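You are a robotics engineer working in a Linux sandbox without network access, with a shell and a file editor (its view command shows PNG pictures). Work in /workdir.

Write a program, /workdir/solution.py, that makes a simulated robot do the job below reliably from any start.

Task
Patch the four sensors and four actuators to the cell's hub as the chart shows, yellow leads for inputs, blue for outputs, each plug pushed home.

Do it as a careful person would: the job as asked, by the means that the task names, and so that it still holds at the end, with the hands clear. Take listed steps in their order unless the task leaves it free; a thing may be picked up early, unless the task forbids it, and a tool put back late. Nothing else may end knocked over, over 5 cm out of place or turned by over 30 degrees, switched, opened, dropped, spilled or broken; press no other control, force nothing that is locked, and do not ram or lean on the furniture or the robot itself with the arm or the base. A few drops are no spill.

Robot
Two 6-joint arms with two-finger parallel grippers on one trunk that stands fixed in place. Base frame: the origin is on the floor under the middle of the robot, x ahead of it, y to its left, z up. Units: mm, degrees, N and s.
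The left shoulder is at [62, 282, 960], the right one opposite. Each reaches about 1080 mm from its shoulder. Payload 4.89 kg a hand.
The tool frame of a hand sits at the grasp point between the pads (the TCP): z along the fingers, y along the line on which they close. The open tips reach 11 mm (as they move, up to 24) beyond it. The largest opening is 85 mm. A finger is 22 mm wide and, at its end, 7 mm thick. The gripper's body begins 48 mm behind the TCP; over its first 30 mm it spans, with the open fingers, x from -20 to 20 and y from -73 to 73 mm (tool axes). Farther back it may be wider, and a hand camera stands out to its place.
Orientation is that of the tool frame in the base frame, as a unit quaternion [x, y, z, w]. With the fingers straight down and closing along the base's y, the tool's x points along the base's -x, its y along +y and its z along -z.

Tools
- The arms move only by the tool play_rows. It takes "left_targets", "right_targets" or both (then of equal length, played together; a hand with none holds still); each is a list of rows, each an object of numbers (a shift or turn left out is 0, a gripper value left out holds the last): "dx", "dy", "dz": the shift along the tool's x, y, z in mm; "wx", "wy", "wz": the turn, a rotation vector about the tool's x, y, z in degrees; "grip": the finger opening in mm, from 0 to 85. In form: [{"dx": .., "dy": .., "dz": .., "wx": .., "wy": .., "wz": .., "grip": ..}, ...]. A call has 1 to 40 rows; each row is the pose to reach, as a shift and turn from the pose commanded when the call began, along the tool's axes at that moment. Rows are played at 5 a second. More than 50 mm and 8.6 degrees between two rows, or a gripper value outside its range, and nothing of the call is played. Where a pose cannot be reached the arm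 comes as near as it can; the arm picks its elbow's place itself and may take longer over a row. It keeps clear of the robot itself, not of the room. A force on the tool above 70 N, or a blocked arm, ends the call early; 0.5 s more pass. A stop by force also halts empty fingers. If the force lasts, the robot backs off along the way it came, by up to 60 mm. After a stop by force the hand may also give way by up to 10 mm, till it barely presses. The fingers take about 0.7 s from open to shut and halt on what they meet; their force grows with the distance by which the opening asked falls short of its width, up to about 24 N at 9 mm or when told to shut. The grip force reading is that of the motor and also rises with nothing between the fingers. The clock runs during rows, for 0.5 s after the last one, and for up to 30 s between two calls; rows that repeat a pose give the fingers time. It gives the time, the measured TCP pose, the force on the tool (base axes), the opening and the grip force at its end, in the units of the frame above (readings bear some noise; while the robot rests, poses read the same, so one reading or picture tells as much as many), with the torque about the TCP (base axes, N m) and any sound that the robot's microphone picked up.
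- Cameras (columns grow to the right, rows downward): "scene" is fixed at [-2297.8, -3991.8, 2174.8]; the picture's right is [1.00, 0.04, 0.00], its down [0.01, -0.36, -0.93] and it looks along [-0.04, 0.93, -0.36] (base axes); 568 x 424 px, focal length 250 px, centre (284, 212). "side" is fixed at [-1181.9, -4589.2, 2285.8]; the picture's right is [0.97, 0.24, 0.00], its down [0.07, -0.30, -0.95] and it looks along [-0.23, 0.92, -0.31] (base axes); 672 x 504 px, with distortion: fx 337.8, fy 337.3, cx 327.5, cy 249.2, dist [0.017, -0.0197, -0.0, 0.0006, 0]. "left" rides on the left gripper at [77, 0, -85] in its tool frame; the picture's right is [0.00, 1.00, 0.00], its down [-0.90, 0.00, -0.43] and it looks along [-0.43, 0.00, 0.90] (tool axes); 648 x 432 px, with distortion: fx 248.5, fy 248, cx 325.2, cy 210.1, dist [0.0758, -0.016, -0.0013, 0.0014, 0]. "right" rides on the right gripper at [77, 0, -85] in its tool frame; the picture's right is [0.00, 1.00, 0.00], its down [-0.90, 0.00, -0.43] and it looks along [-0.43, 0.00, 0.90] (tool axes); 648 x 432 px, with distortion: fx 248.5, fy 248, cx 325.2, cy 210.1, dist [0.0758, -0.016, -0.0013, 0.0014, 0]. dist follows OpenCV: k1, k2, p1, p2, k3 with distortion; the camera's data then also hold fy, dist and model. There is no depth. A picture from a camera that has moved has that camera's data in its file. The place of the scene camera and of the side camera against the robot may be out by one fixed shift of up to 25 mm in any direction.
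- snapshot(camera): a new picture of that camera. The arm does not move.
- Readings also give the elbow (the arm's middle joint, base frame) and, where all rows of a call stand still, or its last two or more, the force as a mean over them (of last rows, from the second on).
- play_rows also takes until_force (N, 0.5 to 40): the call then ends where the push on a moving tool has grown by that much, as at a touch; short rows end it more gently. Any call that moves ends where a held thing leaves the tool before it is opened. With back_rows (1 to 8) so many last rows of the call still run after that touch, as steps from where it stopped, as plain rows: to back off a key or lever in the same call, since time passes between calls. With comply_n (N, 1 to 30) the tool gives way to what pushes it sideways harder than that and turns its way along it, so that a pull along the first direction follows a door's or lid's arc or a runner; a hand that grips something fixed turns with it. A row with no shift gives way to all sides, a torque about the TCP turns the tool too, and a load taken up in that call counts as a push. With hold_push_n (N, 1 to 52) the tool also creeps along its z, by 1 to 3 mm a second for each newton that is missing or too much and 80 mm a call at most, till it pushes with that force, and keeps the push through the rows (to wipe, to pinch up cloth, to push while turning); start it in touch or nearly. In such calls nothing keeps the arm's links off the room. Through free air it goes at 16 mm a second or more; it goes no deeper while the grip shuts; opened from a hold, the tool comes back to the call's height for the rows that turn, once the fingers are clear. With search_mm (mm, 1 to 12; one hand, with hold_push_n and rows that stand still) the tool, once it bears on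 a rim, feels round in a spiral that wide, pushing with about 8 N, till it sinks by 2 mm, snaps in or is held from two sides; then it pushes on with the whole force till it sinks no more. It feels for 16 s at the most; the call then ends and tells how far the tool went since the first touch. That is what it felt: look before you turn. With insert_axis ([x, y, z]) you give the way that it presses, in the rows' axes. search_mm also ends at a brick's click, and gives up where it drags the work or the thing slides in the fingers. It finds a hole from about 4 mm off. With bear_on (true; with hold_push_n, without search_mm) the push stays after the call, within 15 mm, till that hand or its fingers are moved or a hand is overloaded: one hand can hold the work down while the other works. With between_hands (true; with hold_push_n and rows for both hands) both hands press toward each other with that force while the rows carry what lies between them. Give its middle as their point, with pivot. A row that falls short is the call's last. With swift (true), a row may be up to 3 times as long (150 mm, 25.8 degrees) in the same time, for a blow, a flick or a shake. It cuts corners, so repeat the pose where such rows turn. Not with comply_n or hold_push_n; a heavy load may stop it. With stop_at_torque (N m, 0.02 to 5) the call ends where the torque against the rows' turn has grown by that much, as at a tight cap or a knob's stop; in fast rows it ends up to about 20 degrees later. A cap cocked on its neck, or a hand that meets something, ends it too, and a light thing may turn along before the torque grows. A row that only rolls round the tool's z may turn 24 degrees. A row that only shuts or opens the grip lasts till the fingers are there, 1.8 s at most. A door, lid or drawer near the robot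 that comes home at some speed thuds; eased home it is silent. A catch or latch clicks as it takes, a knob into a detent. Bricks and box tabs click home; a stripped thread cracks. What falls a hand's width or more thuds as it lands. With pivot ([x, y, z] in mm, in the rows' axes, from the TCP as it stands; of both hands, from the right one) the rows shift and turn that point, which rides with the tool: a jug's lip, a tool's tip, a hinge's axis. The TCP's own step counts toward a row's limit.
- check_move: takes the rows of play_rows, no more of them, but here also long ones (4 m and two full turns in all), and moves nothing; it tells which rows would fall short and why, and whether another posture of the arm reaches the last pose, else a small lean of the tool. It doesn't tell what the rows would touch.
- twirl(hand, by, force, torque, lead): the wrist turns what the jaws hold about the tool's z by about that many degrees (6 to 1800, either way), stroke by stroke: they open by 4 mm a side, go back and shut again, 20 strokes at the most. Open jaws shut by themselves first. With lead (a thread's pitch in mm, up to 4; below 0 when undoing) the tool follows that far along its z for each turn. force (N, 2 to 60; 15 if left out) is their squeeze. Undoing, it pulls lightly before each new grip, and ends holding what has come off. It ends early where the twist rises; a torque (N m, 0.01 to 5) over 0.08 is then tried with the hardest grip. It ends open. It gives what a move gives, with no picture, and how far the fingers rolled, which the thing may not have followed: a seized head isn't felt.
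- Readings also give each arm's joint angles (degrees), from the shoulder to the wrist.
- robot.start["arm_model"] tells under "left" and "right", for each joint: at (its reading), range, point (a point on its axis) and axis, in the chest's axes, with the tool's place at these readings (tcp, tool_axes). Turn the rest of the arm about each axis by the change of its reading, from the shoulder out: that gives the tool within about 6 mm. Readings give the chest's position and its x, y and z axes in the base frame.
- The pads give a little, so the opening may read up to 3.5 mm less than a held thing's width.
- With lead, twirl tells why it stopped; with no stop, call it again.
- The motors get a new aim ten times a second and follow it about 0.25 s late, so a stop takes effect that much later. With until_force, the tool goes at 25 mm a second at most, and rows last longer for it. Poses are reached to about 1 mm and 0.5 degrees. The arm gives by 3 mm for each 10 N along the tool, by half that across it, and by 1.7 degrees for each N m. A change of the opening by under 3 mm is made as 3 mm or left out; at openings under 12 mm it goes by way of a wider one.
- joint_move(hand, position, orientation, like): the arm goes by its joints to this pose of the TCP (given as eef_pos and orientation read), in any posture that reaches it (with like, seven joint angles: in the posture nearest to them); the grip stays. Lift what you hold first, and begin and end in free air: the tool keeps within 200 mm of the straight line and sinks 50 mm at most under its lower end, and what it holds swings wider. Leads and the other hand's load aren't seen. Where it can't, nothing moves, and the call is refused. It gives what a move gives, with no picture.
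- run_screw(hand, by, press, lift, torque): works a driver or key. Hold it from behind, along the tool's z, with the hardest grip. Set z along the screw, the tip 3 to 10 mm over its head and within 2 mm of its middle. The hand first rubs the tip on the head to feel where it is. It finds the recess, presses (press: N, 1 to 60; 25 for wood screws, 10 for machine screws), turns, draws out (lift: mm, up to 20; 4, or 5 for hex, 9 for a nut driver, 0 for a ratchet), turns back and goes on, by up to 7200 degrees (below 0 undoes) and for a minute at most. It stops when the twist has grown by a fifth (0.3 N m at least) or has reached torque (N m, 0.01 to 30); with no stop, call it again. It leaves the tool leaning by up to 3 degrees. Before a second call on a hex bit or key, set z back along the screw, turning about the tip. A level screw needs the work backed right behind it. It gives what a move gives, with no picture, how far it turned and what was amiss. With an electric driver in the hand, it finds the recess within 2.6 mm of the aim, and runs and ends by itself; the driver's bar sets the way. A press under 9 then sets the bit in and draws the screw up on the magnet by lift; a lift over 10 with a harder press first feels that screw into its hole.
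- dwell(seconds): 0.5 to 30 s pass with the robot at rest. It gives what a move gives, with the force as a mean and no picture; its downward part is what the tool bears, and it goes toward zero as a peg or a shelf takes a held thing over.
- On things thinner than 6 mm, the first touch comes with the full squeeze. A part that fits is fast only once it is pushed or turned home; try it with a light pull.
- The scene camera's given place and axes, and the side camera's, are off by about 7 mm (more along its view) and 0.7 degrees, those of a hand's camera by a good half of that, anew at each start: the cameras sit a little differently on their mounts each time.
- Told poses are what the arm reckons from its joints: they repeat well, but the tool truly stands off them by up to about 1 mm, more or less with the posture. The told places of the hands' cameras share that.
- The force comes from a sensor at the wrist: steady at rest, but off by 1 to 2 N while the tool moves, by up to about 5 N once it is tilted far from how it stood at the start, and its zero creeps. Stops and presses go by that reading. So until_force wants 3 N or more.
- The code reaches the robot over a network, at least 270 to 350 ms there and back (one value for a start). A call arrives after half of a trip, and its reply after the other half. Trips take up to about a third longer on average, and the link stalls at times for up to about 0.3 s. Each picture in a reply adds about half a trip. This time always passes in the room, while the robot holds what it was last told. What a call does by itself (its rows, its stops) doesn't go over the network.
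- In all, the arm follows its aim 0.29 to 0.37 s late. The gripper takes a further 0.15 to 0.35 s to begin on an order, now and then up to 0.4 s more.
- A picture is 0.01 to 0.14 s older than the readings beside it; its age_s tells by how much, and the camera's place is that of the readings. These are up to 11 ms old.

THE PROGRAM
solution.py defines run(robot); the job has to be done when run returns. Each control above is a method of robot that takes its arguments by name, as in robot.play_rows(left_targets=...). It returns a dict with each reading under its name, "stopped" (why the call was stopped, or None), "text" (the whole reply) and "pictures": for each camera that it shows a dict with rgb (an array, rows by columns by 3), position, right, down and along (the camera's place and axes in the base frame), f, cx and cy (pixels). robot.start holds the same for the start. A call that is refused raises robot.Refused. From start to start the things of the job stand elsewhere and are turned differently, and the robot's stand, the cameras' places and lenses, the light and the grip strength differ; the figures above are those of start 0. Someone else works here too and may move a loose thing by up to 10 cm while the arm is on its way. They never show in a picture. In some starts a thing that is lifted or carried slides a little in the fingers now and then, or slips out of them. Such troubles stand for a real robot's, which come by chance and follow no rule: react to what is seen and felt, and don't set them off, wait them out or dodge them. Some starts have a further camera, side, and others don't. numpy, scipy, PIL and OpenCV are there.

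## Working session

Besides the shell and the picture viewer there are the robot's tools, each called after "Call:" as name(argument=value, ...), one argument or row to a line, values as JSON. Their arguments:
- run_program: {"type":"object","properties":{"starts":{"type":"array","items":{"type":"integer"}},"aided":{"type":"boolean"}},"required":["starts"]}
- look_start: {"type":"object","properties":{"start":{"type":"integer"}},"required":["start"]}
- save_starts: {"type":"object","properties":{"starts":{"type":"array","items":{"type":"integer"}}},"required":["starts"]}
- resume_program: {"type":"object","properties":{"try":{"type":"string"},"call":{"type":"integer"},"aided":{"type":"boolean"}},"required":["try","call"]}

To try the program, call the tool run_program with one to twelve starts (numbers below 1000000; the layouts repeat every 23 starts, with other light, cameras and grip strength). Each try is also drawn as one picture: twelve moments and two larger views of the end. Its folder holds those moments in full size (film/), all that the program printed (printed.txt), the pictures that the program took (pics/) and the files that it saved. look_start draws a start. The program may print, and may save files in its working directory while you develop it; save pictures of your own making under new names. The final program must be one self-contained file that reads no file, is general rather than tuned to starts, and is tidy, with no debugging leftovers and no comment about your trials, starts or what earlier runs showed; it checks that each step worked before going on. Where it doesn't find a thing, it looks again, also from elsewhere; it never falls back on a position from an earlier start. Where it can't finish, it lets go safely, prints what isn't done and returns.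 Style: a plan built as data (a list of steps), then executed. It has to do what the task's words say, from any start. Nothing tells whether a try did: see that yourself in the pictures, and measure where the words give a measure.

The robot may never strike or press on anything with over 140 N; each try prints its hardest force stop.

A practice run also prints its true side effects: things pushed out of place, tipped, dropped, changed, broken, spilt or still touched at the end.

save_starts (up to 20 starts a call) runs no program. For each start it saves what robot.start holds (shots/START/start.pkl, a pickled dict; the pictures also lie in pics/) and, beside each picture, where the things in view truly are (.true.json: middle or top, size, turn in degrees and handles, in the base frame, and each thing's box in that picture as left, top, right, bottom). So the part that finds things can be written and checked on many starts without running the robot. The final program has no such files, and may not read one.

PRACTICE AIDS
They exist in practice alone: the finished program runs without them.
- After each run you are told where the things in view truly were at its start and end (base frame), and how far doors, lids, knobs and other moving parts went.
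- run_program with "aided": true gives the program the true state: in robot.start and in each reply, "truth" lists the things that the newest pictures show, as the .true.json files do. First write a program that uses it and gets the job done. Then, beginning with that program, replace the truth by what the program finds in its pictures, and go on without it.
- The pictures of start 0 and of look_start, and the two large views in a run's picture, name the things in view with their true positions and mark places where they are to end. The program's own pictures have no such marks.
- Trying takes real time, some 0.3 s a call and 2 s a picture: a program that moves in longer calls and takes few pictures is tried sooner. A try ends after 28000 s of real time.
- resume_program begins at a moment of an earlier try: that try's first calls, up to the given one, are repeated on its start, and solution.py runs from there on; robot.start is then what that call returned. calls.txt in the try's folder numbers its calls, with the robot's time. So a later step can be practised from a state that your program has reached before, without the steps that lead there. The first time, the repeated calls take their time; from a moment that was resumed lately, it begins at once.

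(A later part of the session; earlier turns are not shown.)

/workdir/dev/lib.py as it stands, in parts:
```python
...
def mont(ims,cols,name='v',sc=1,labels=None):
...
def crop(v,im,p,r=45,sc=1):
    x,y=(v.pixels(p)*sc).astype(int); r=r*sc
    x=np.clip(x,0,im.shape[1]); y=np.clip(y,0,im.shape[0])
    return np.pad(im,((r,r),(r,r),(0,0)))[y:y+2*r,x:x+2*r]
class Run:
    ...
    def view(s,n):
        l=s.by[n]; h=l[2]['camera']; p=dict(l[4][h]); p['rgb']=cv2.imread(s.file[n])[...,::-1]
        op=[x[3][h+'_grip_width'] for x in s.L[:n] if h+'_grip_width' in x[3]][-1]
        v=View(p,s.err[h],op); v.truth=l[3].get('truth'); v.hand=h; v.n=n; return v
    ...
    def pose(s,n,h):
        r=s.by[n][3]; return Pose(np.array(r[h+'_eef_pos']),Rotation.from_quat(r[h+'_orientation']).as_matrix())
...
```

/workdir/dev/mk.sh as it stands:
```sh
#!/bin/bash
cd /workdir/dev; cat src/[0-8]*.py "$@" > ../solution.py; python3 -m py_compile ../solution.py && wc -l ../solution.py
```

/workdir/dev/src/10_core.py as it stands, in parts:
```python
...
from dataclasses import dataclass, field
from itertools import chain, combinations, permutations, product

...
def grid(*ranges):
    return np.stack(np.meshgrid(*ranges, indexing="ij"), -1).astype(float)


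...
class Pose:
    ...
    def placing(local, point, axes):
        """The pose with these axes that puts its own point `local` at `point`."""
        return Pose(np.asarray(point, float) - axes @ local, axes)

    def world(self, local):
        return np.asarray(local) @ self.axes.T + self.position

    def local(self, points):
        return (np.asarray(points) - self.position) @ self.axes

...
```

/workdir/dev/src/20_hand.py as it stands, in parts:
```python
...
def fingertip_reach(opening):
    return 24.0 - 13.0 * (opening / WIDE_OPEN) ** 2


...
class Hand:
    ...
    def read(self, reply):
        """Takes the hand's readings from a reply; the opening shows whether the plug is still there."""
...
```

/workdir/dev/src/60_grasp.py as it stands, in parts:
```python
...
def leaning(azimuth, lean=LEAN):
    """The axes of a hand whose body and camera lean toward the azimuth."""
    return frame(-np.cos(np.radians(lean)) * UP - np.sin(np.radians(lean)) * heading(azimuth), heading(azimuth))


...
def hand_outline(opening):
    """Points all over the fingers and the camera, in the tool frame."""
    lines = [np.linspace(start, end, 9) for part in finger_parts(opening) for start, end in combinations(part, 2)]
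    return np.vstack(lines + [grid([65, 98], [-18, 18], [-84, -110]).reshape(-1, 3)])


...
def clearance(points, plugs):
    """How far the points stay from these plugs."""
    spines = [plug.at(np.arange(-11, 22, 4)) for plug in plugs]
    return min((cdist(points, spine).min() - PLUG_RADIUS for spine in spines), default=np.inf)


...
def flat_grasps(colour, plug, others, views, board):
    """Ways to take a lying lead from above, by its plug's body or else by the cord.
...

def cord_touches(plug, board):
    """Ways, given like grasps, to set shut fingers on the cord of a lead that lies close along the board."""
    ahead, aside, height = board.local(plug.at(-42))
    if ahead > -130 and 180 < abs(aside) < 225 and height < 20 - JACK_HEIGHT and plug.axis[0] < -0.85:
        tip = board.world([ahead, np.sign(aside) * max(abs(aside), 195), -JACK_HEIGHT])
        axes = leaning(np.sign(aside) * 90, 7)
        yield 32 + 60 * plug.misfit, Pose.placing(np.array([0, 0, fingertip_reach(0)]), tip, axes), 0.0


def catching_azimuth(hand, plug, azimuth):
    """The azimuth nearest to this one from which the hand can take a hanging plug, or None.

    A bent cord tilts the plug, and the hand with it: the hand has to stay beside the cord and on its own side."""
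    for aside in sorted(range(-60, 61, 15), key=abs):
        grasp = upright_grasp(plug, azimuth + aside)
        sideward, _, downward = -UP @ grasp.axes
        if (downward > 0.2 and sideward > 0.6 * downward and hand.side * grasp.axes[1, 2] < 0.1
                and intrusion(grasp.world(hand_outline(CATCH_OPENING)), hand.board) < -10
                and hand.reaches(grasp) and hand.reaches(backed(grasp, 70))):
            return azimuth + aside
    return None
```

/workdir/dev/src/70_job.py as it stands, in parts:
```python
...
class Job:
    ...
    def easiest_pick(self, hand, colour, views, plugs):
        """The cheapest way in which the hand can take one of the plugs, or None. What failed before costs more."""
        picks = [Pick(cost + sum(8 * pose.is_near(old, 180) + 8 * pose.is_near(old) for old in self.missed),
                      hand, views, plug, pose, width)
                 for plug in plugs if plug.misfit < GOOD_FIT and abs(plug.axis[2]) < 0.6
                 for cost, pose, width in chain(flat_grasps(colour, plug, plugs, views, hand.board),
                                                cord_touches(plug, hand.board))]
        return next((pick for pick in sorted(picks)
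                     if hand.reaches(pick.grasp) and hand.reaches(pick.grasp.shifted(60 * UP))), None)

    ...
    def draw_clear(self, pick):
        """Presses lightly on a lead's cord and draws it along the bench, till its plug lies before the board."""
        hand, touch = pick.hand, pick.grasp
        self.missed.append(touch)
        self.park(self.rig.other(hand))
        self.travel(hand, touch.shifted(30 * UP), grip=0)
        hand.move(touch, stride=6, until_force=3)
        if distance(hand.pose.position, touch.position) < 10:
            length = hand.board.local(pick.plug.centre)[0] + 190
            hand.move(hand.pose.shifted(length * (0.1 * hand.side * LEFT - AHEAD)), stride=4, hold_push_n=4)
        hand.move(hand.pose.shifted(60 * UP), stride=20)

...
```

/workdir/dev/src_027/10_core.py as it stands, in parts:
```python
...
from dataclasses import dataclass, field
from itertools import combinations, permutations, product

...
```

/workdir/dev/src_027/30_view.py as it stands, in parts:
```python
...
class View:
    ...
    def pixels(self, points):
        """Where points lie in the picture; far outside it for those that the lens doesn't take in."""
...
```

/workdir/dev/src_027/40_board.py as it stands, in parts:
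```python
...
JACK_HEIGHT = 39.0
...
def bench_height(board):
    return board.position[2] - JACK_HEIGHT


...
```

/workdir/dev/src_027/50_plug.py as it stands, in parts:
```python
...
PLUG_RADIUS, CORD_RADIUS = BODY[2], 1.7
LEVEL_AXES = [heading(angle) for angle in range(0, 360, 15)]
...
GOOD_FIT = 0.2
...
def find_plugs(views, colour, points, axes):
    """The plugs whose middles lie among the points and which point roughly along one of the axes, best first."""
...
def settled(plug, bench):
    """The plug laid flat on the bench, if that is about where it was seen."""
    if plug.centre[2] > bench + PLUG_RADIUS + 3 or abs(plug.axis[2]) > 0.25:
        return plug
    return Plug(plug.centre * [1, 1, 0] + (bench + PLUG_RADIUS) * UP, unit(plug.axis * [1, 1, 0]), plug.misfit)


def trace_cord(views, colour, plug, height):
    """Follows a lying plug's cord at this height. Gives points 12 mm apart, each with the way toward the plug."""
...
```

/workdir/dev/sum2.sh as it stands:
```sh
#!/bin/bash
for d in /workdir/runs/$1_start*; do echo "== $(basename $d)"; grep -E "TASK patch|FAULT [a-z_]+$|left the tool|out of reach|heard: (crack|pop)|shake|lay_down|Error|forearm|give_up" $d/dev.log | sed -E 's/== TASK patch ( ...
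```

```bash
cd /workdir/dev; for s in 126 117 130 122; do echo "=== $s"; grep -E "PLACE|draw_clear|== TASK .* False|-> find_lead" ../runs/028_start$s/dev.log | sed -E 's/== TASK patch //; s/False [^:]*: //; s/draw_clear \(cost.*/DRAW/; s/,Pose.*,/ /' | cut -c1-130 | head -48; done
```

```text
=== 126
[33 58]   -> find_lead cost 7 (left,P[673.7 363.5 745.7][-100.    8.   -0.]m0.10 13.00)
[39 70] PLACE [-21.8 198.9 -32.5]
[47 87]   -> find_lead cost 39 (left,P[760.2 251.2 745.7][-100.   -4.   -0.]m0.12 0.00)
[47 87] DRAW
[99 174]   -> find_lead cost 54 (left,P[759.7 250.9 745.7][-100.   -1.   -0.]m0.10 0.00)
[99 174] DOOR SWITCH to IN 1 the lead still lies too close to the board
[104 184]   -> find_lead cost 7 (left,P[693.3 476.3 745.7][-98.  18.  -0.]m0.10 13.00)
[160 299]   -> find_lead cost 5 (right,P[ 635.1 -236.5  745. ][-100.   -1.   -0.]m0.09 13.00)
[166 312] PLACE [ -55.8 -200.7  -32.5]
[174 326]   -> find_lead cost 6 (right,P[ 658.6 -164.9  745. ][-100.   -5.   -0.]m0.10 13.00)
[239 458]   -> find_lead cost 8 (left,P[733.5 313.7 745.7][-97.  25.   0.]m0.11 13.00)
[245 470] PLACE [-47.8 198.  -32.5]
[253 485]   -> find_lead cost 43 (left,P[779.3 269.9 745.7][-100.    1.   -0.]m0.18 0.00)
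[253 485] DRAW
[261 511]   -> find_lead cost 12 (left,P[733.7 278.7 745.7][-99. -11.  -0.]m0.10 13.00)
[268 525] LIGHT BARRIER to IN 2 the fingers didn't get the lead
[272 530]   -> find_lead cost 28 (left,P[733.  279.2 745.7][-100.  -10.    0.]m0.11 13.00)
[328 644]   -> find_lead cost 6 (right,P[ 684.3 -314.   745. ][-100.    3.    0.]m0.10 13.00)
[334 657] PLACE [ -63.5 -200.5  -32.5]
[342 672]   -> find_lead cost 38 (right,P[ 743.3 -136.3  745. ][-98.  21.   0.]m0.10 0.00)
[342 672] DRAW
[350 696]   -> find_lead cost 7 (right,P[ 637.5 -143.6  745. ][-94.  33.  -0.]m0.08 13.00)
[406 812]   -> find_lead cost 15 (left,P[761.3 279.7 745.7][-99.  14.  -0.]m0.11 13.00)
[412 824] PLACE [-50.8 201.  -32.5]
[420 839]   -> find_lead cost 39 (left,P[736.5 251.6 745.7][-100.    3.   -0.]m0.12 0.00)
[420 839] DRAW
[472 928]   -> find_lead cost 55 (left,P[737. 252. 749.][-99.  10.   4.]m0.11 0.00)
[472 928] PRESSURE to IN 3 the lead still lies too close to the board
[522 1010]   -> find_lead cost 54 (left,P[737.2 252.4 749.2][-99.  10.   4.]m0.11 0.00)
[522 1010] DRAW
[575 1103]   -> find_lead cost 70 (left,P[737.  251.9 745.7][-100.   10.    0.]m0.10 0.00)
[575 1103] PRESSURE to IN 3 the lead still lies too close to the board
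[625 1189]   -> find_lead cost 70 (left,P[736.4 252.1 745.7][-100.    9.    0.]m0.10 0.00)
[625 1189] DRAW
[678 1288]   -> find_lead cost 86 (left,P[736.9 252.1 749. ][-99.  10.   5.]m0.10 0.00)
[678 1288] PRESSURE to IN 3 the lead still lies too close to the board
[728 1373]   -> find_lead cost 86 (left,P[737.2 252.5 750. ][-99.  10.   6.]m0.10 0.00)
[728 1373] DRAW
[781 1466]   -> find_lead cost 102 (left,P[737.  251.8 745.7][-100.    9.    0.]m0.10 0.00)
[781 1466] PRESSURE to IN 3 the lead still lies too close to the board
[831 1548]   -> find_lead cost 102 (left,P[735.9 251.8 745.7][-100.   10.    0.]m0.09 0.00)
[831 1548] DRAW
[884 1644]   -> find_lead cost 118 (left,P[737.1 252.4 749.8][-99.  10.   5.]m0.10 0.00)
[884 1644] PRESSURE to IN 3 the lead still lies too close to the board
[934 1722]   -> find_lead cost 119 (left,P[736.1 251.8 745.7][-100.    4.   -0.]m0.12 0.00)
[934 1722] DRAW
[987 1816]   -> find_lead cost 134 (left,P[737.2 251.8 745.7][-100.    8.    0.]m0.10 0.00)
[987 1816] PRESSURE to IN 3 the lead still lies too close to the board
=== 117
[33 54]   -> find_lead cost 5 (left,P[674.9 236.8 747.4][-100.    0.    0.]m0.09 13.00)
[39 68] PLACE [-92.6 197.9 -32.5]
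[47 82]   -> find_lead cost 39 (left,P[731.4 205.5 747.4][-96. -26.   0.]m0.11 0.00)
[47 82] DRAW
[55 106]   -> find_lead cost 7 (left,P[636.  214.3 747.4][-98. -19.   0.]m0.09 13.00)
[111 220]   -> find_lead cost 6 (right,P[ 675.4 -243.9  747.7][-99. -12.   0.]m0.09 13.00)
[117 234] PLACE [ -68.  -199.1  -32.5]
[125 249]   -> find_lead cost 40 (right,P[ 746.  -182.2  747.7][-100.    3.   -0.]m0.13 0.00)
[125 249] DRAW
[133 274]   -> find_lead cost 16 (right,P[ 682.2 -212.1  747.7][-99. -13.   0.]m0.10 13.00)
[189 388]   -> find_lead cost 6 (left,P[641.1 274.4 747.4][-100.   -1.    0.]m0.09 13.00)
[195 402] PLACE [-61.8 196.5 -32.5]
[203 418]   -> find_lead cost 39 (left,P[764.6 203.6 747.4][-100.    8.   -0.]m0.12 0.00)
[203 418] DRAW
[211 443]   -> find_lead cost 6 (left,P[646.4 212.4 747.4][-100.   -6.    0.]m0.09 13.00)
[267 557]   -> find_lead cost 6 (right,P[ 652.2 -191.9  747.7][-99. -12.  -0.]m0.09 13.00)
[273 571] PLACE [ -36.4 -200.2  -32.5]
[281 587]   -> find_lead cost 38 (right,P[ 789.7 -187.6  747.7][-100.    0.    0.]m0.11 0.00)
[281 587] DRAW
[289 614]   -> find_lead cost 5 (right,P[ 636.5 -201.1  747.7][-100.    3.   -0.]m0.08 13.00)
[357 752]   -> find_lead cost 6 (left,P[684.2 317.5 747.4][-100.    1.    0.]m0.10 13.00)
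[363 765] PLACE [-109.2  202.8  -32.5]
[416 848] PRESSURE to IN 3 no loose yellow lead is in sight and in reach
[421 859]   -> find_lead cost 7 (left,P[667.  359.2 747.4][-96. -29.   0.]m0.09 13.00)
[477 973]   -> find_lead cost 7 (right,P[ 644.8 -297.1  747.7][-97. -25.  -0.]m0.08 13.00)
[483 986] PLACE [ -24.1 -202.1  -32.5]
[491 1002]   -> find_lead cost 38 (right,P[ 770.1 -188.9  747.7][-95.  32.   0.]m0.10 0.00)
[491 1002] DRAW
[499 1028]   -> find_lead cost 7 (right,P[ 639.3 -196.4  747.7][-93.  37.  -0.]m0.08 13.00)
[555 1143]   -> find_lead cost 14 (left,P[939.1 341.1 747.4][-77. -64.  -0.]m0.16 13.00)
[561 1159] PLACE [-65.3 199.4 -32.5]
[569 1176]   -> find_lead cost 39 (left,P[763.3 207.8 747.4][-92. -39.   0.]m0.11 0.00)
[569 1176] DRAW
[577 1202]   -> find_lead cost 8 (left,P[636.3 219.8 747.4][-94. -33.   0.]m0.09 13.00)
[633 1319]   -> find_lead cost 11 (right,P[ 725.3 -326.7  747.7][-65. -76.   0.]m0.10 13.00)
[639 1334] PLACE [ -63.4 -198.8  -32.5]
[655 1363]   -> find_lead cost 37 (right,P[ 763.5 -186.7  747.7][-100.   -2.    0.]m0.09 0.00)
[655 1363] DRAW
[663 1387]   -> find_lead cost 6 (right,P[ 640.2 -193.5  747.7][-99.  12.  -0.]m0.09 13.00)
=== 130
[33 55]   -> find_lead cost 6 (left,P[698.7 347.6 746.2][-100.   -2.    0.]m0.10 13.00)
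[39 67] PLACE [-74.8 202.9 -32.5]
[47 82]   -> find_lead cost 7 (left,P[677.7 235.8 746.2][-99.  14.   0.]m0.10 13.00)
[103 194]   -> find_lead cost 5 (right,P[ 658.6 -259.7  746.3][-100.    1.   -0.]m0.09 13.00)
[109 207] PLACE [ -60.  -197.5  -32.5]
[117 222]   -> find_lead cost 5 (right,P[ 650.8 -196.4  746.3][-100.   -4.   -0.]m0.09 13.00)
[173 334]   -> find_lead cost 6 (left,P[684.  322.9 746.2][-100.    8.    0.]m0.10 13.00)
[179 346] PLACE [-45.1 200.  -32.5]
[187 362]   -> find_lead cost 39 (left,P[741.9 203.7 746.2][-99. -12.  -0.]m0.11 0.00)
[187 362] DRAW
[239 446]   -> find_lead cost 54 (left,P[742.4 203.5 746.2][-99. -12.  -0.]m0.11 0.00)
[239 446] LIGHT BARRIER to IN 2 the lead still lies too close to the board
[244 456]   -> find_lead cost 6 (left,P[652.5 280.  746.2][-100.   -5.    0.]m0.10 13.00)
[300 568]   -> find_lead cost 5 (right,P[ 645.5 -296.5  746.3][-100.   -0.   -0.]m0.08 13.00)
[306 581] PLACE [ -34.1 -203.9  -32.5]
[314 597]   -> find_lead cost 40 (right,P[ 792.3 -194.3  749.5][-97.  23.  -1.]m0.14 0.00)
[314 597] DRAW
[322 623]   -> find_lead cost 22 (right,P[ 610.5 -205.2  746.3][-100.   -3.    0.]m0.08 13.00)
[378 736]   -> find_lead cost 30 (left,P[1000.8  342.7  746.2][81. 59. -0.]m0.11 13.00)
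[384 752] PLACE [-57.8 201.5 -32.5]
[392 769]   -> find_lead cost 39 (left,P[710.1 201.8 746.2][-100.    9.    0.]m0.12 0.00)
[392 769] DRAW
[399 786]   -> find_lead cost 39 (left,P[754.1 213.9 746.2][-95. -31.   0.]m0.12 0.00)
[399 786] PRESSURE to IN 3 the lead still lies too close to the board
[403 792]   -> find_lead cost 9 (left,P[714.7 242.1 746.2][-90. -44.  -0.]m0.11 13.00)
[459 905]   -> find_lead cost 6 (right,P[ 615.7 -175.8  746.3][-98.  20.   0.]m0.08 13.00)
[465 918] PLACE [ -80.1 -201.6  -32.5]
[473 934]   -> find_lead cost 38 (right,P[ 745.1 -188.1  746.3][-100.   -9.    0.]m0.10 0.00)
[473 934] DRAW
[481 958]   -> find_lead cost 7 (right,P[ 642.1 -186.3  746.3][-95.  31.  -0.]m0.08 13.00)
[537 1069]   -> find_lead cost 39 (left,P[754.5 215.6 746.2][-96. -29.   0.]m0.11 0.00)
[537 1069] DRAW
[545 1094]   -> find_lead cost 7 (left,P[636.8 225.8 746.2][-96. -29.   0.]m0.10 13.00)
[551 1108] PLACE [-88.3 201.4 -32.5]
[604 1200]   -> find_lead cost 54 (left,P[736.8 210.5 746.2][-98. -20.   0.]m0.10 0.00)
[604 1200] DRAW
[613 1227]   -> find_lead cost 7 (left,P[636.6 219.7 746.2][-98. -20.   0.]m0.10 13.00)
[669 1339]   -> find_lead cost 6 (right,P[ 699.  -331.2  746.3][-100.    7.    0.]m0.10 13.00)
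[675 1351] PLACE [ -97.8 -200.   -32.5]
[683 1366]   -> find_lead cost 38 (right,P[ 726.4 -190.4  746.3][-98.  20.   0.]m0.09 0.00)
[683 1366] DRAW
[691 1390]   -> find_lead cost 6 (right,P[ 637.5 -194.9  746.3][-96.  28.  -0.]m0.08 13.00)
=== 122
[33 56]   -> find_lead cost 6 (left,P[658.4 179.7 746.2][-100.   -2.   -0.]m0.09 13.00)
[39 69] PLACE [-93.1 198.5 -32.5]
[47 84]   -> find_lead cost 38 (left,P[727.  157.9 746.2][-95. -32.   0.]m0.10 0.00)
[47 84] DRAW
[55 106]   -> find_lead cost 7 (left,P[633.2 171.2 746.2][-95. -30.   0.]m0.09 13.00)
[111 218]   -> find_lead cost 6 (right,P[ 633.7 -310.5  746. ][-100.    4.   -0.]m0.09 13.00)
[117 230] PLACE [ -35.2 -203.8  -32.5]
[125 246]   -> find_lead cost 38 (right,P[ 778.8 -238.7  746. ][-91.  42.   0.]m0.11 0.00)
[125 246] DRAW
[133 272]   -> find_lead cost 10 (right,P[ 611.2 -248.3  746. ][-96.  29.   0.]m0.14 13.00)
[140 286] BUZZER to OUT 1 the fingers didn't get the lead
[144 291]   -> find_lead cost 6 (right,P[ 658.5 -384.1  746. ][-100.   -1.   -0.]m0.10 13.00)
[200 403]   -> find_lead cost 6 (left,P[641.7 261.5 746.2][-100.   -3.    0.]m0.09 13.00)
[206 416] PLACE [-23.9 199.1 -32.5]
[214 432]   -> find_lead cost 39 (left,P[804.  155.4 746.2][-97. -25.   0.]m0.12 0.00)
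[214 432] DRAW
[223 460]   -> find_lead cost 7 (left,P[631.6 175.3 746.2][-96. -29.   0.]m0.09 13.00)
[285 584]   -> find_lead cost 7 (right,P[ 658.3 -348.   746. ][-98.  19.  -0.]m0.10 13.00)
[291 596] PLACE [ -23.  -202.9  -32.5]
[299 612]   -> find_lead cost 22 (right,P[ 612.  -245.3  746. ][-97.  24.   0.]m0.13 13.00)
[306 626] BELT MOTOR to OUT 2 the fingers didn't get the lead
[310 631]   -> find_lead cost 28 (right,P[ 612.  -245.2  746. ][-97.  24.   0.]m0.13 13.00)
[366 746]   -> find_lead cost 6 (left,P[648.1 305.8 746.2][-99. -13.   0.]m0.09 13.00)
[372 759] PLACE [-37.8 203.1 -32.5]
[380 776]   -> find_lead cost 38 (left,P[783.5 160.9 746.2][-87. -49.   0.]m0.10 0.00)
[380 776] DRAW
[388 801]   -> find_lead cost 9 (left,P[638.1 173.6 746.2][-84. -55.   0.]m0.09 13.00)
[444 913]   -> find_lead cost 8 (right,P[ 632.8 -234.9  746. ][-92.  38.  -0.]m0.09 13.00)
[450 926] PLACE [ -77.7 -197.   -32.5]
[458 942]   -> find_lead cost 38 (right,P[ 732.8 -235.5  746. ][-98.  20.   0.]m0.11 0.00)
[458 942] DRAW
[466 965]   -> find_lead cost 7 (right,P[ 638.  -246.4  746. ][-98.  19.  -0.]m0.10 13.00)
[523 1084]   -> find_lead cost 7 (left,P[674.9 233.5 746.2][-99.  17.   0.]m0.09 13.00)
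[529 1098] PLACE [-68.5 200.4 -32.5]
[537 1112]   -> find_lead cost 39 (left,P[755.9 157.6 746.2][-100.    7.    0.]m0.11 0.00)
[537 1112] DRAW
[545 1137]   -> find_lead cost 6 (left,P[644.2 166.2 746.2][-100.    5.    0.]m0.09 13.00)
[605 1256]   -> find_lead cost 44 (right,P[ 781.6 -239.7  746. ][-89.  45.   0.]m0.10 3.40)
[611 1269] PLACE [-102.3 -201.3  -32.5]
[664 1357]   -> find_lead cost 53 (right,P[ 720.4 -240.9  746. ][-100.   -5.    0.]m0.09 0.00)
[664 1357] DRAW
[673 1384]   -> find_lead cost 7 (right,P[ 636.3 -244.8  746. ][-99.  13.  -0.]m0.10 13.00)
```

```bash
cd /workdir/dev; cat > v1.py <<'E'
from lib import *
ims=[];lab=[]
for name,n in (('028_start126',47),('028_start126',420),('028_start130',187),('028_start130',392),('028_start126',253),('028_start117',203)):
    R=Run(name); b=R.boards['left']
    for k in range(n+1,n+6):
        l=R.by[k]
        if l[1]=='play_rows': print(name,k,b.local(R.pose(k,'left').world([0,0,24])),l[3]['left_contact_force'],l[3]['stopped'] and 'stop','push' if 'hold_push_n' in l[2] else '')
    v=R.view(max(x for x in R.file if x<=n-2)); 
    ims.append(crop(v,cv2.resize(v.rgb,None,fx=3,fy=3,interpolation=cv2.INTER_CUBIC),b.world([-40,195,-39]),70,3)); lab.append(name+' '+str(n))
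mont(ims,3,labels=lab)
E
python3 v1.py
```

```text
028_start126 48 [-23.33 194.23  -8.55] [0.0, -0.1, 0.1] None 
028_start126 49 [-23.06 194.97 -24.55] [0.3, -0.3, 1.2] stop 
028_start126 50 [-22.76 194.1   35.13] [-0.2, 0.6, -1.3] None 
028_start126 51 [-71.33 256.38 150.61] [0.9, 1.0, -0.3] None 
028_start126 421 [-46.89 195.13  -9.37] [0.6, 1.0, -0.6] None 
028_start126 422 [-46.59 195.12 -24.67] [0.0, 0.3, 0.7] stop 
028_start126 423 [-46.89 195.13  35.13] [0.7, 0.4, 0.0] None 
028_start126 424 [-70.63 256.57 150.92] [0.5, 0.6, -0.7] None 
028_start130 188 [-41.23 198.78  -9.25] [0.0, -0.5, 0.4] None 
028_start130 189 [-41.6  198.15 -24.34] [0.0, -0.4, 1.2] stop 
028_start130 190 [-42.06 198.59  35.35] [0.1, -0.5, -0.3] None 
028_start130 191 [-71.16 256.77 151.05] [-0.1, -0.1, 0.7] None 
028_start130 393 [-73.5  195.74  -8.96] [0.1, -0.3, 0.1] None 
028_start130 394 [-73.67 195.47 -24.54] [-0.3, -0.2, 0.7] stop 
028_start130 395 [-73.97 195.57  34.96] [-0.4, -0.1, -0.7] None 
028_start130 396 [-70.46 255.63 151.54] [0.0, 0.1, 0.4] None 
028_start126 254 [ -4.41 209.81  -9.46] [0.6, -0.4, 0.0] None 
028_start126 255 [ -3.37 210.55 -30.05] [2.0, -0.1, 1.4] stop 
028_start126 256 [-147.59  224.15  -37.26] [2.5, -0.9, 4.0] None push
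028_start126 257 [-148.46  224.16   20.74] [0.1, -0.7, -0.1] None 
028_start126 258 [-69.98 255.92 150.7 ] [0.3, 0.2, 0.3] None 
028_start117 204 [-20.05 195.06  -9.28] [0.2, -0.9, 0.6] None 
028_start117 205 [-19.55 195.66 -30.58] [-0.4, -0.5, 2.3] stop 
028_start117 206 [-146.71  207.84  -36.57] [2.2, -0.2, 3.9] None push
028_start117 207 [-147.95  207.31   21.22] [-0.6, -0.9, 0.3] None 
028_start117 208 [-71.57 256.02 152.61] [-0.7, -0.7, 0.3] None 
```

View /workdir/view/v.png

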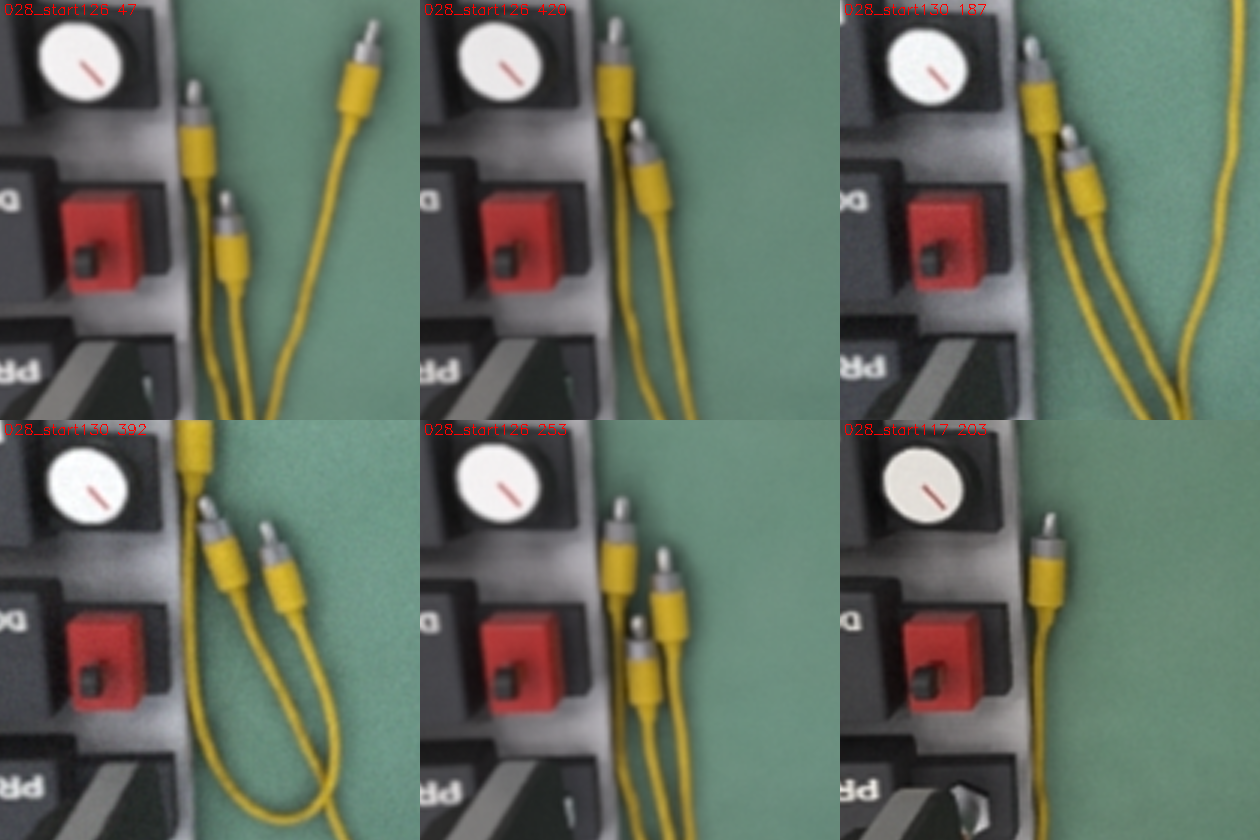

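```bash
cd /workdir/dev; cat > v1.py <<'E'
from lib import *
ims=[];lab=[]
for name,n,h in (('028_start122',133,'right'),('028_start122',299,'right'),('028_start122',310,'right'),('028_start126',261,'left'),('028_start126',272,'left')):
    R=Run(name); b=R.boards[h]
    for k in range(n+1,n+8):
        l=R.by[k]
        if l[1]=='play_rows': print(name,k,R.pose(k,h).position,R.pose(k,h).axes[:,2],l[3][h+'_contact_force'],l[3][h+'_grip_width'],l[3]['stopped'] and 'stop')
    v=R.view(min(x for x in R.file if x>n)); 
    ims.append(crop(v,cv2.resize(v.rgb,None,fx=2,fy=2,interpolation=cv2.INTER_CUBIC),v.tool.world([0,0,74]),100,2)); lab.append(name+' '+str(n))
mont(ims,3,labels=lab)
E
python3 v1.py
```

```text
028_start122 134 [ 610.4 -248.7  820.7] [-0. -0. -1.] [-0.3, -0.2, 0.7] 50.4 None
028_start122 136 [ 610.2 -249.   820.4] [-0. -0. -1.] [-0.8, 0.1, 0.5] 20.4 None
028_start122 137 [ 611.5 -248.6  786.8] [-0. -0. -1.] [-0.2, 0.0, 0.2] 20.4 None
028_start122 138 [ 612.2 -248.2  776.7] [ 0.  0. -1.] [-0.3, 0.5, 1.6] 20.4 stop
028_start122 139 [ 611.6 -248.4  776.7] [ 0.  0. -1.] [0.2, -0.2, 0.7] 20.4 None
028_start122 140 [ 611.6 -249.2  836.7] [ 0. -0. -1.] [0.3, 0.1, -0.4] 20.4 None
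028_start122 300 [ 608.5 -258.2  820.4] [ 0.04  0.17 -0.99] [-0.1, 0.2, 1.2] 50.4 None
028_start122 302 [ 608.5 -258.4  820.3] [ 0.04  0.17 -0.99] [0.2, 0.3, 1.0] 20.4 None
028_start122 303 [ 611.5 -248.7  788.3] [ 0.04  0.17 -0.99] [0.1, 0.0, 1.3] 20.4 None
028_start122 304 [ 611.3 -248.3  773.6] [ 0.05  0.17 -0.98] [0.6, 0.9, 2.4] 20.4 stop
028_start122 305 [ 611.2 -248.5  773.7] [ 0.05  0.17 -0.98] [0.3, 0.9, 1.3] 20.4 None
028_start122 306 [ 610.9 -249.6  833.6] [ 0.05  0.17 -0.98] [0.1, 0.6, 1.0] 20.4 None
028_start122 311 [ 566.  -233.4  815.5] [ 0.48 -0.12 -0.87] [-0.1, 0.0, 0.2] 50.4 None
028_start122 313 [ 566.1 -233.5  815.4] [ 0.48 -0.12 -0.87] [-0.2, 0.0, -0.4] 20.4 None
028_start122 314 [ 593.7 -241.2  788.7] [ 0.48 -0.13 -0.87] [-0.2, 0.2, -0.3] 20.4 None
028_start122 315 [ 593.4 -240.5  767. ] [ 0.49 -0.12 -0.86] [-0.3, 0.2, -0.4] 20.4 None
028_start122 316 [ 593.4 -240.6  767.2] [ 0.49 -0.12 -0.86] [-0.3, 0.1, -0.1] 12.7 None
028_start122 317 [ 680.5 -333.1 1005.9] [-0.01 -0.   -1.  ] [0.0, 0.3, -0.1] 12.7 None
028_start126 262 [731.6 292.  820. ] [ 0.01 -0.17 -0.98] [1.4, -0.4, 0.2] 50.4 None
028_start126 264 [731.6 292.1 820. ] [ 0.01 -0.17 -0.98] [1.1, -0.2, 0.0] 20.4 None
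028_start126 265 [732.8 281.9 787.5] [ 0.02 -0.17 -0.99] [0.7, 0.5, 0.3] 20.4 None
028_start126 266 [732.7 281.7 768.6] [ 0.02 -0.17 -0.99] [0.9, -0.3, -0.3] 20.4 stop
028_start126 267 [732.7 281.8 768.9] [ 0.02 -0.17 -0.99] [0.7, -0.5, -0.2] 20.4 None
028_start126 268 [733.  282.4 828.8] [ 0.02 -0.17 -0.99] [0.5, 0.0, -0.6] 20.4 None
028_start126 273 [731.4 292.7 820.1] [ 0.01 -0.17 -0.99] [0.6, -0.4, 1.3] 50.1 None
028_start126 275 [731.3 292.8 820.1] [ 0.02 -0.17 -0.99] [0.7, -0.4, 0.7] 20.1 None
028_start126 276 [732.5 282.1 788.2] [ 0.02 -0.18 -0.98] [0.6, -0.4, -0.4] 20.1 None
028_start126 277 [732.2 282.2 766. ] [ 0.01 -0.17 -0.99] [0.6, 0.3, 0.6] 20.1 None
028_start126 278 [732.2 282.2 766.2] [ 0.01 -0.17 -0.99] [0.6, 0.4, 0.5] 12.9 None
028_start126 279 [ 821.5  361.8 1012.9] [-0. -0. -1.] [-0.1, -0.1, -0.2] 12.9 None
```

View /workdir/view/v.png

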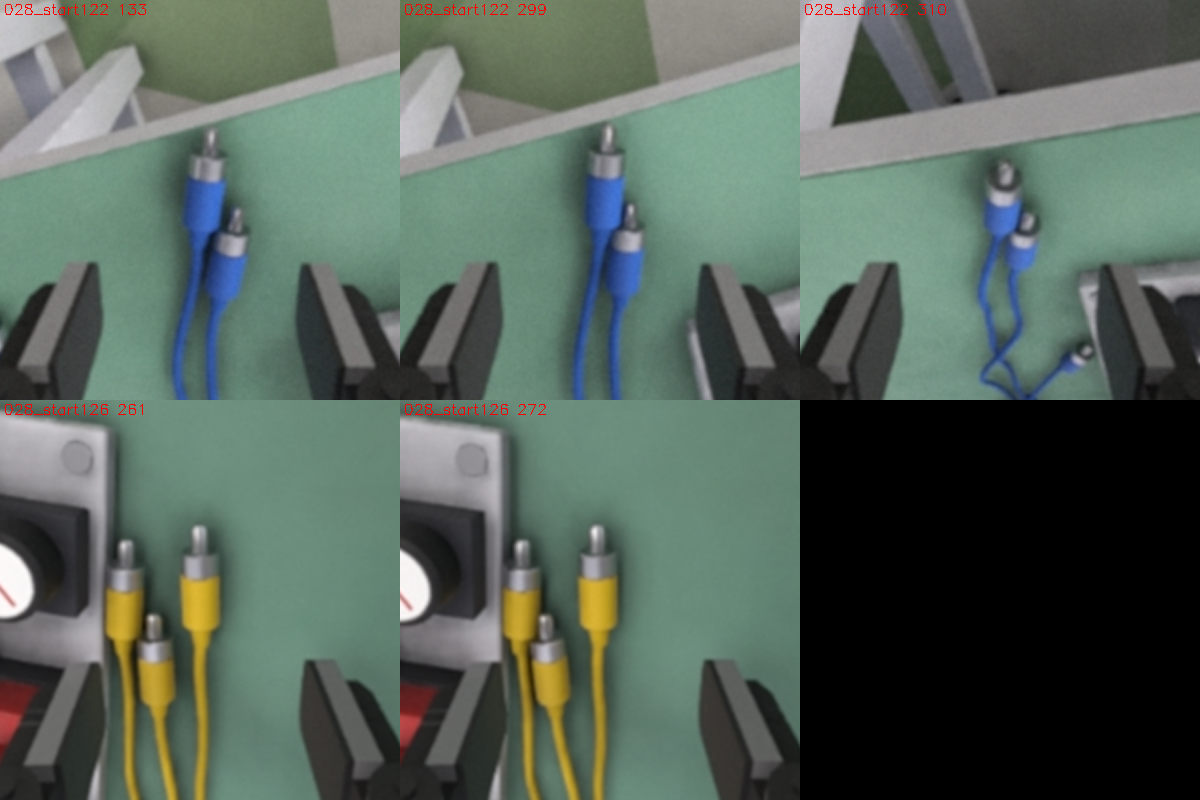

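```bash
cd /workdir/dev; python3 - <<'E'
p='src/60_grasp.py'; s=open(p).read()
def rep(a,b):
    global s
    assert s.count(a)==1,a
    s=s.replace(a,b)
a=s.index('def cord_touches'); b=s.index('def catching_azimuth')
s=s[:a]+'''def cord_touches(colour, plug, others, views, board):
    """Ways, given like grasps, to set shut fingers on the cord of a lead that lies close along the board."""
    ahead, aside, height = board.local(plug.centre)
    if ahead < -160 or not 180 < abs(aside) < 225 or height > 20 - JACK_HEIGHT or plug.axis[0] > -0.8:
        return
    outline, axes = hand_outline(0), leaning(np.sign(aside) * 90, 7)
    for n, (point, _) in enumerate(trace_cord(views, colour, plug, bench_height(board) + CORD_RADIUS)):
        ahead, outward, _ = board.local(point) * [1, np.sign(aside), 1]
        tip = board.world([ahead, np.sign(aside) * max(outward, 195), -JACK_HEIGHT])
        pose = Pose.placing(np.array([0, 0, fingertip_reach(0)]), tip, axes)
        crowding = 3 * max(3 - clearance(pose.world(outline[outline[:, 2] > 0]), others), 0)
        yield 32 + abs(n - 1) + 60 * plug.misfit + crowding, pose, 0.0


'''+s[b:]
open(p,'w').write(s)
p='src/70_job.py'; s=open(p).read()
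rep('''                 for cost, pose, width in chain(flat_grasps(colour, plug, plugs, views, hand.board),
                                                cord_touches(plug, hand.board))]''','''                 for ways in (flat_grasps, cord_touches)
                 for cost, pose, width in ways(colour, plug, plugs, views, hand.board)]''')
rep('touch.position) < 10:','touch.position) < 17:')
rep('[0] + 190','[0] + 180')
open(p,'w').write(s)
p='src/10_core.py'; s=open(p).read()
rep('from itertools import chain, combinations','from itertools import combinations')
open(p,'w').write(s)
E
cat > v1.py <<'E'
from lib import *
ims=[];lab=[]
for name,n in (('028_start126',47),('028_start126',420),('028_start130',187),('028_start130',392),('023_start126',363),('028_start117',203)):
    R=Run(name); b=R.boards['left']; ns=[x for x in R.file if x<=n][-2:]; vs=[R.view(k) for k in ns]
    region = b.position + grid(np.arange(-270, 270, 3), 280+np.arange(-260, 260, 3), np.arange(4, 54, 3) - JACK_HEIGHT)
    ps=[settled(p,bench_height(b)) for p in find_plugs(vs,'yellow',region,LEVEL_AXES)]
    v=vs[0]; im=cv2.resize(v.rgb,None,fx=3,fy=3,interpolation=cv2.INTER_CUBIC)
    T=sorted(((c,pose) for p in ps if p.misfit<GOOD_FIT and abs(p.axis[2])<.6 for c,pose,w in cord_touches('yellow',p,ps,vs,b)),key=lambda t:t[0])
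    print(name,n,[(round(c),b.local(pose.world([0,0,24])).round()[:2]) for c,pose in T])
    for i,(c,pose) in enumerate(T[:2]):
        pts=pose.world([[11,6,24],[11,-6,24],[-11,-6,24],[-11,6,24]])
        cv2.polylines(im,[(v.pixels(pts)*3+1).astype(np.int32)],True,(255,0,255*i),1)
    ims.append(crop(v,im,b.world([-40,195,-39]),70,3)); lab.append(name+' '+str(n))
mont(ims,3,labels=lab)
E
python3 v1.py
```

```text
028_start126 47 [(44, array([ 14., 198.])), (62, array([-21., 195.])), (63, array([-33., 195.])), (64, array([-10., 197.])), (66, array([  2., 196.])), (69, array([ 25., 203.]))]
028_start126 420 [(42, array([ -9., 195.])), (43, array([  2., 195.])), (54, array([-21., 195.])), (63, array([-45., 195.])), (63, array([-33., 195.])), (63, array([-56., 195.]))]
028_start130 187 [(41, array([-21., 216.])), (42, array([-10., 220.])), (43, array([  1., 225.])), (58, array([-33., 212.])), (62, array([-41., 203.])), (65, array([-52., 198.]))]
028_start130 392 [(42, array([-36., 195.])), (43, array([-24., 195.])), (44, array([-20., 221.])), (45, array([ -9., 226.])), (46, array([  2., 231.])), (47, array([-31., 216.])), (47, array([ 13., 235.])), (57, array([-42., 211.])), (61, array([-48., 195.])), (64, array([-60., 195.])), (64, array([-72., 195.])), (67, array([-84., 195.]))]
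023_start126 363 [(39, array([-38., 200.])), (40, array([-26., 202.])), (41, array([-14., 204.])), (41, array([-50., 199.])), (42, array([ -2., 205.])), (43, array([ 10., 206.]))]
028_start117 203 [(39, array([-18., 195.])), (40, array([ -6., 195.])), (41, array([  6., 195.])), (42, array([ 18., 195.])), (42, array([-30., 195.])), (43, array([ 30., 195.]))]
```

View /workdir/view/v.png

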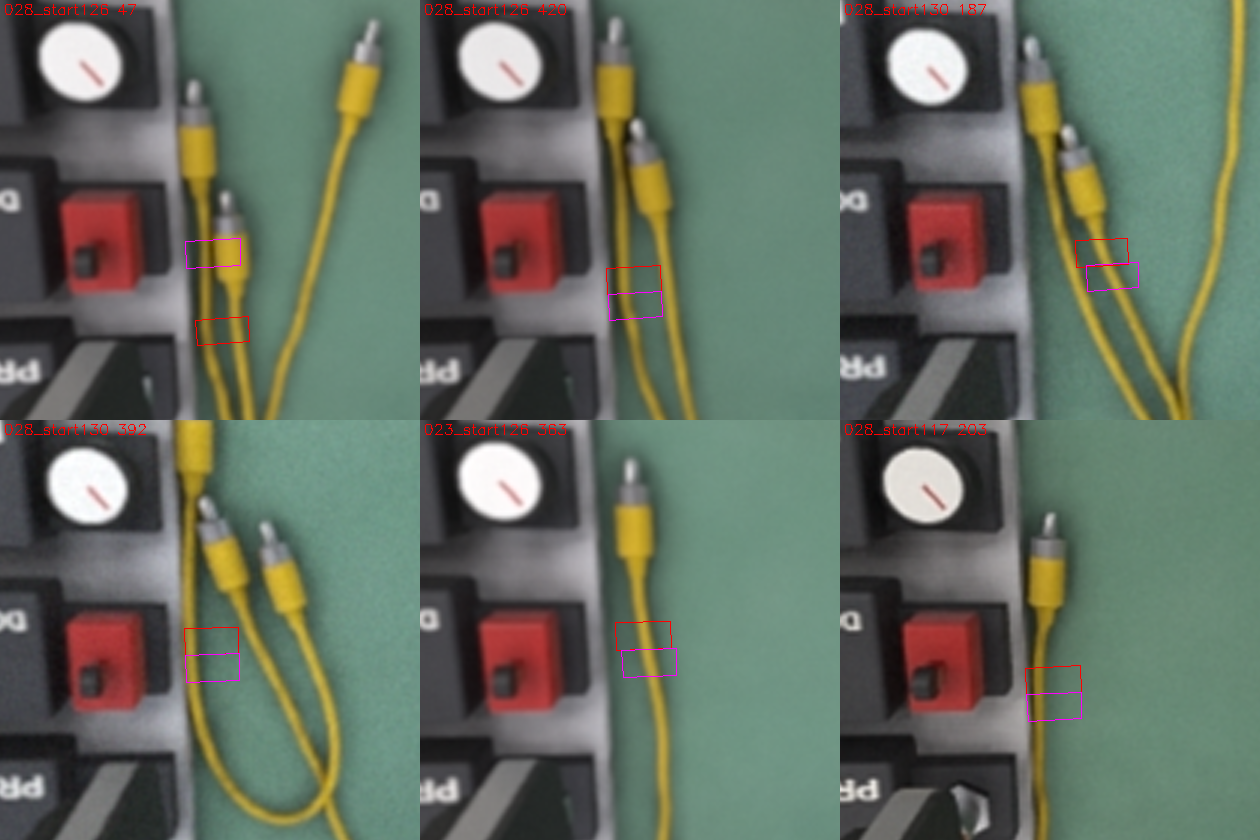

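```bash
cd /workdir/dev; ./mk.sh devlog.py x2.py
```

```text
1597 ../solution.py
```

Call:
run_program(
  starts=[126,130],
)

```text
start 126: the program ran to its end; ended at 2658 s after 1312 calls; force stops 0; side effects: none; picture: runs/029_start126/film.png
truly, at the start (base frame, mm): yellow lead middle [910.0, 279.0, 746.0]; yellow plug middle [754.0, 273.0, 746.0], turned -90.0 degrees; yellow plug middle [1066.0, 295.0, 746.0], turned -87.0 degrees; yellow lead middle [880.0, 284.0, 743.0]; yellow plug middle [727.0, 315.0, 746.0], turned -99.0 degrees; yellow plug middle [1034.0, 256.0, 746.0], turned -97.0 degrees; yellow lead middle [824.0, 353.0, 743.0]; yellow plug middle [668.0, 364.0, 746.0], turned -94.0 degrees; yellow plug middle [981.0, 343.0, 746.0], turned -94.0 degrees; yellow lead middle [842.0, 451.0, 743.0]; yellow plug middle [688.0, 478.0, 746.0], turned -99.0 degrees; yellow plug middle [997.0, 426.0, 746.0], turned -99.0 degrees; blue lead middle [809.0, -174.0, 743.0]; blue plug middle [652.0, -171.0, 746.0], turned -91.0 degrees; blue plug middle [965.0, -179.0, 746.0], turned -92.0 degrees; blue lead middle [878.0, -233.0, 743.0]
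truly, at the end (base frame, mm): yellow lead middle [917.0, 118.0, 860.0]; yellow plug middle [923.0, 163.0, 791.0], turned 149.0 degrees; yellow plug middle [854.0, 80.0, 791.0], turned 171.0 degrees; yellow lead middle [829.0, 112.0, 853.0]; yellow plug middle [750.0, 80.0, 791.0], turned 177.0 degrees; yellow plug middle [859.0, 164.0, 791.0], turned -179.0 degrees; yellow lead middle [874.0, 140.0, 831.0]; yellow plug middle [794.0, 164.0, 791.0], turned 138.0 degrees; yellow plug middle [906.0, 80.0, 791.0], turned 160.0 degrees; yellow lead middle [807.0, 139.0, 837.0]; yellow plug middle [729.0, 164.0, 791.0], turned -108.0 degrees; yellow plug middle [802.0, 80.0, 791.0], turned 40.0 degrees; blue lead middle [921.0, -22.0, 846.0]; blue plug middle [859.0, -45.0, 791.0], turned -1.0 degrees; blue plug middle [906.0, 39.0, 791.0], turned 31.0 degrees; blue lead middle [908.0, -217.0, 743.0]
truly, parts that move: brown spares box lid flap turns from 90 (shut) to 0 (open) degrees: 0 at the start, 0 to 0 on the way, 0 at the end; brown spares box lid turns from 90 (shut) to 0 (open) degrees: 0 at the start, 0 to 0 on the way, 0 at the end; brown spares box right lid wing turns from 90 (shut) to 0 (open) degrees: 0 at the start, 0 to 0 on the way, 0 at the end; brown spares box left lid wing turns from 90 (shut) to 0 (open) degrees: 0 at the start, 0 to 0 on the way, 0 at the end; brown spares box back wall turns from 90 (shut) to 0 (open) degrees: -0 at the start, -0 to -0 on the way, -0 at the end; brown spares box right back ear turns from 90 (shut) to 0 (open) degrees: 0 at the start, 0 to 0 on the way, 0 at the end; brown spares box left back ear turns from 90 (shut) to 0 (open) degrees: 0 at the start, 0 to 0 on the way, 0 at the end
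tion.py", line 1558, in take_steps
    if _S['tr'] > 20 or _S['t'] > 2600: raise RuntimeError('too long')
                                        ^^^^^^^^^^^^^^^^^^^^^^^^^^^^^^
RuntimeError: too long

seated 12 t 2658.2 troubles 16

start 130: the program ran to its end; ended at 2624 s after 1348 calls; force stops 0; side effects: none; picture: runs/029_start130/film.png
truly, at the start (base frame, mm): yellow lead middle [828.0, 241.0, 743.0]; yellow plug middle [671.0, 236.0, 746.0], turned -88.0 degrees; yellow plug middle [984.0, 247.0, 746.0], turned -88.0 degrees; yellow lead middle [804.0, 277.0, 743.0]; yellow plug middle [647.0, 274.0, 746.0], turned -89.0 degrees; yellow plug middle [961.0, 281.0, 746.0], turned -89.0 degrees; yellow lead middle [837.0, 313.0, 743.0]; yellow plug middle [680.0, 316.0, 746.0], turned -91.0 degrees; yellow plug middle [994.0, 312.0, 746.0], turned -91.0 degrees; yellow lead middle [850.0, 345.0, 743.0]; yellow plug middle [693.0, 348.0, 746.0], turned -90.0 degrees; yellow plug middle [1007.0, 345.0, 746.0], turned -91.0 degrees; blue lead middle [801.0, -211.0, 743.0]; blue plug middle [645.0, -197.0, 746.0], turned -95.0 degrees; blue plug middle [957.0, -227.0, 746.0], turned -96.0 degrees; blue lead middle [810.0, -259.0, 743.0]
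truly, at the end (base frame, mm): yellow lead middle [882.0, 86.0, 816.0]; yellow plug middle [794.0, 114.0, 791.0], turned 170.0 degrees; yellow plug middle [906.0, 30.0, 791.0], turned 144.0 degrees; yellow lead middle [828.0, 68.0, 861.0]; yellow plug middle [859.0, 114.0, 791.0], turned -163.0 degrees; yellow plug middle [750.0, 30.0, 791.0], turned 130.0 degrees; yellow lead middle [805.0, 92.0, 833.0]; yellow plug middle [729.0, 114.0, 791.0], turned -143.0 degrees; yellow plug middle [802.0, 30.0, 791.0], turned 116.0 degrees; yellow lead middle [918.0, 65.0, 859.0]; yellow plug middle [924.0, 114.0, 791.0], turned 168.0 degrees; yellow plug middle [854.0, 30.0, 791.0], turned 149.0 degrees; blue lead middle [921.0, -71.0, 846.0]; blue plug middle [859.0, -94.0, 791.0], turned 8.0 degrees; blue plug middle [906.0, -10.0, 791.0], turned 21.0 degrees; blue lead middle [816.0, -68.0, 834.0]
truly, parts that move: brown spares box lid flap turns from 90 (shut) to 0 (open) degrees: 0 at the start, 0 to 0 on the way, 0 at the end; brown spares box lid turns from 90 (shut) to 0 (open) degrees: 0 at the start, 0 to 0 on the way, 0 at the end; brown spares box right lid wing turns from 90 (shut) to 0 (open) degrees: 0 at the start, 0 to 0 on the way, 0 at the end; brown spares box left lid wing turns from 90 (shut) to 0 (open) degrees: 0 at the start, 0 to 0 on the way, 0 at the end; brown spares box right back ear turns from 90 (shut) to 0 (open) degrees: 0 at the start, 0 to 0 on the way, 0 at the end; brown spares box back wall turns from 90 (shut) to 0 (open) degrees: -0 at the start, -0 to -0 on the way, -0 at the end; brown spares box left back ear turns from 90 (shut) to 0 (open) degrees: 0 at the start, 0 to 0 on the way, 0 at the end
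tion.py", line 1558, in take_steps
    if _S['tr'] > 20 or _S['t'] > 2600: raise RuntimeError('too long')
                                        ^^^^^^^^^^^^^^^^^^^^^^^^^^^^^^
RuntimeError: too long

seated 12 t 2623.8 troubles 17
```

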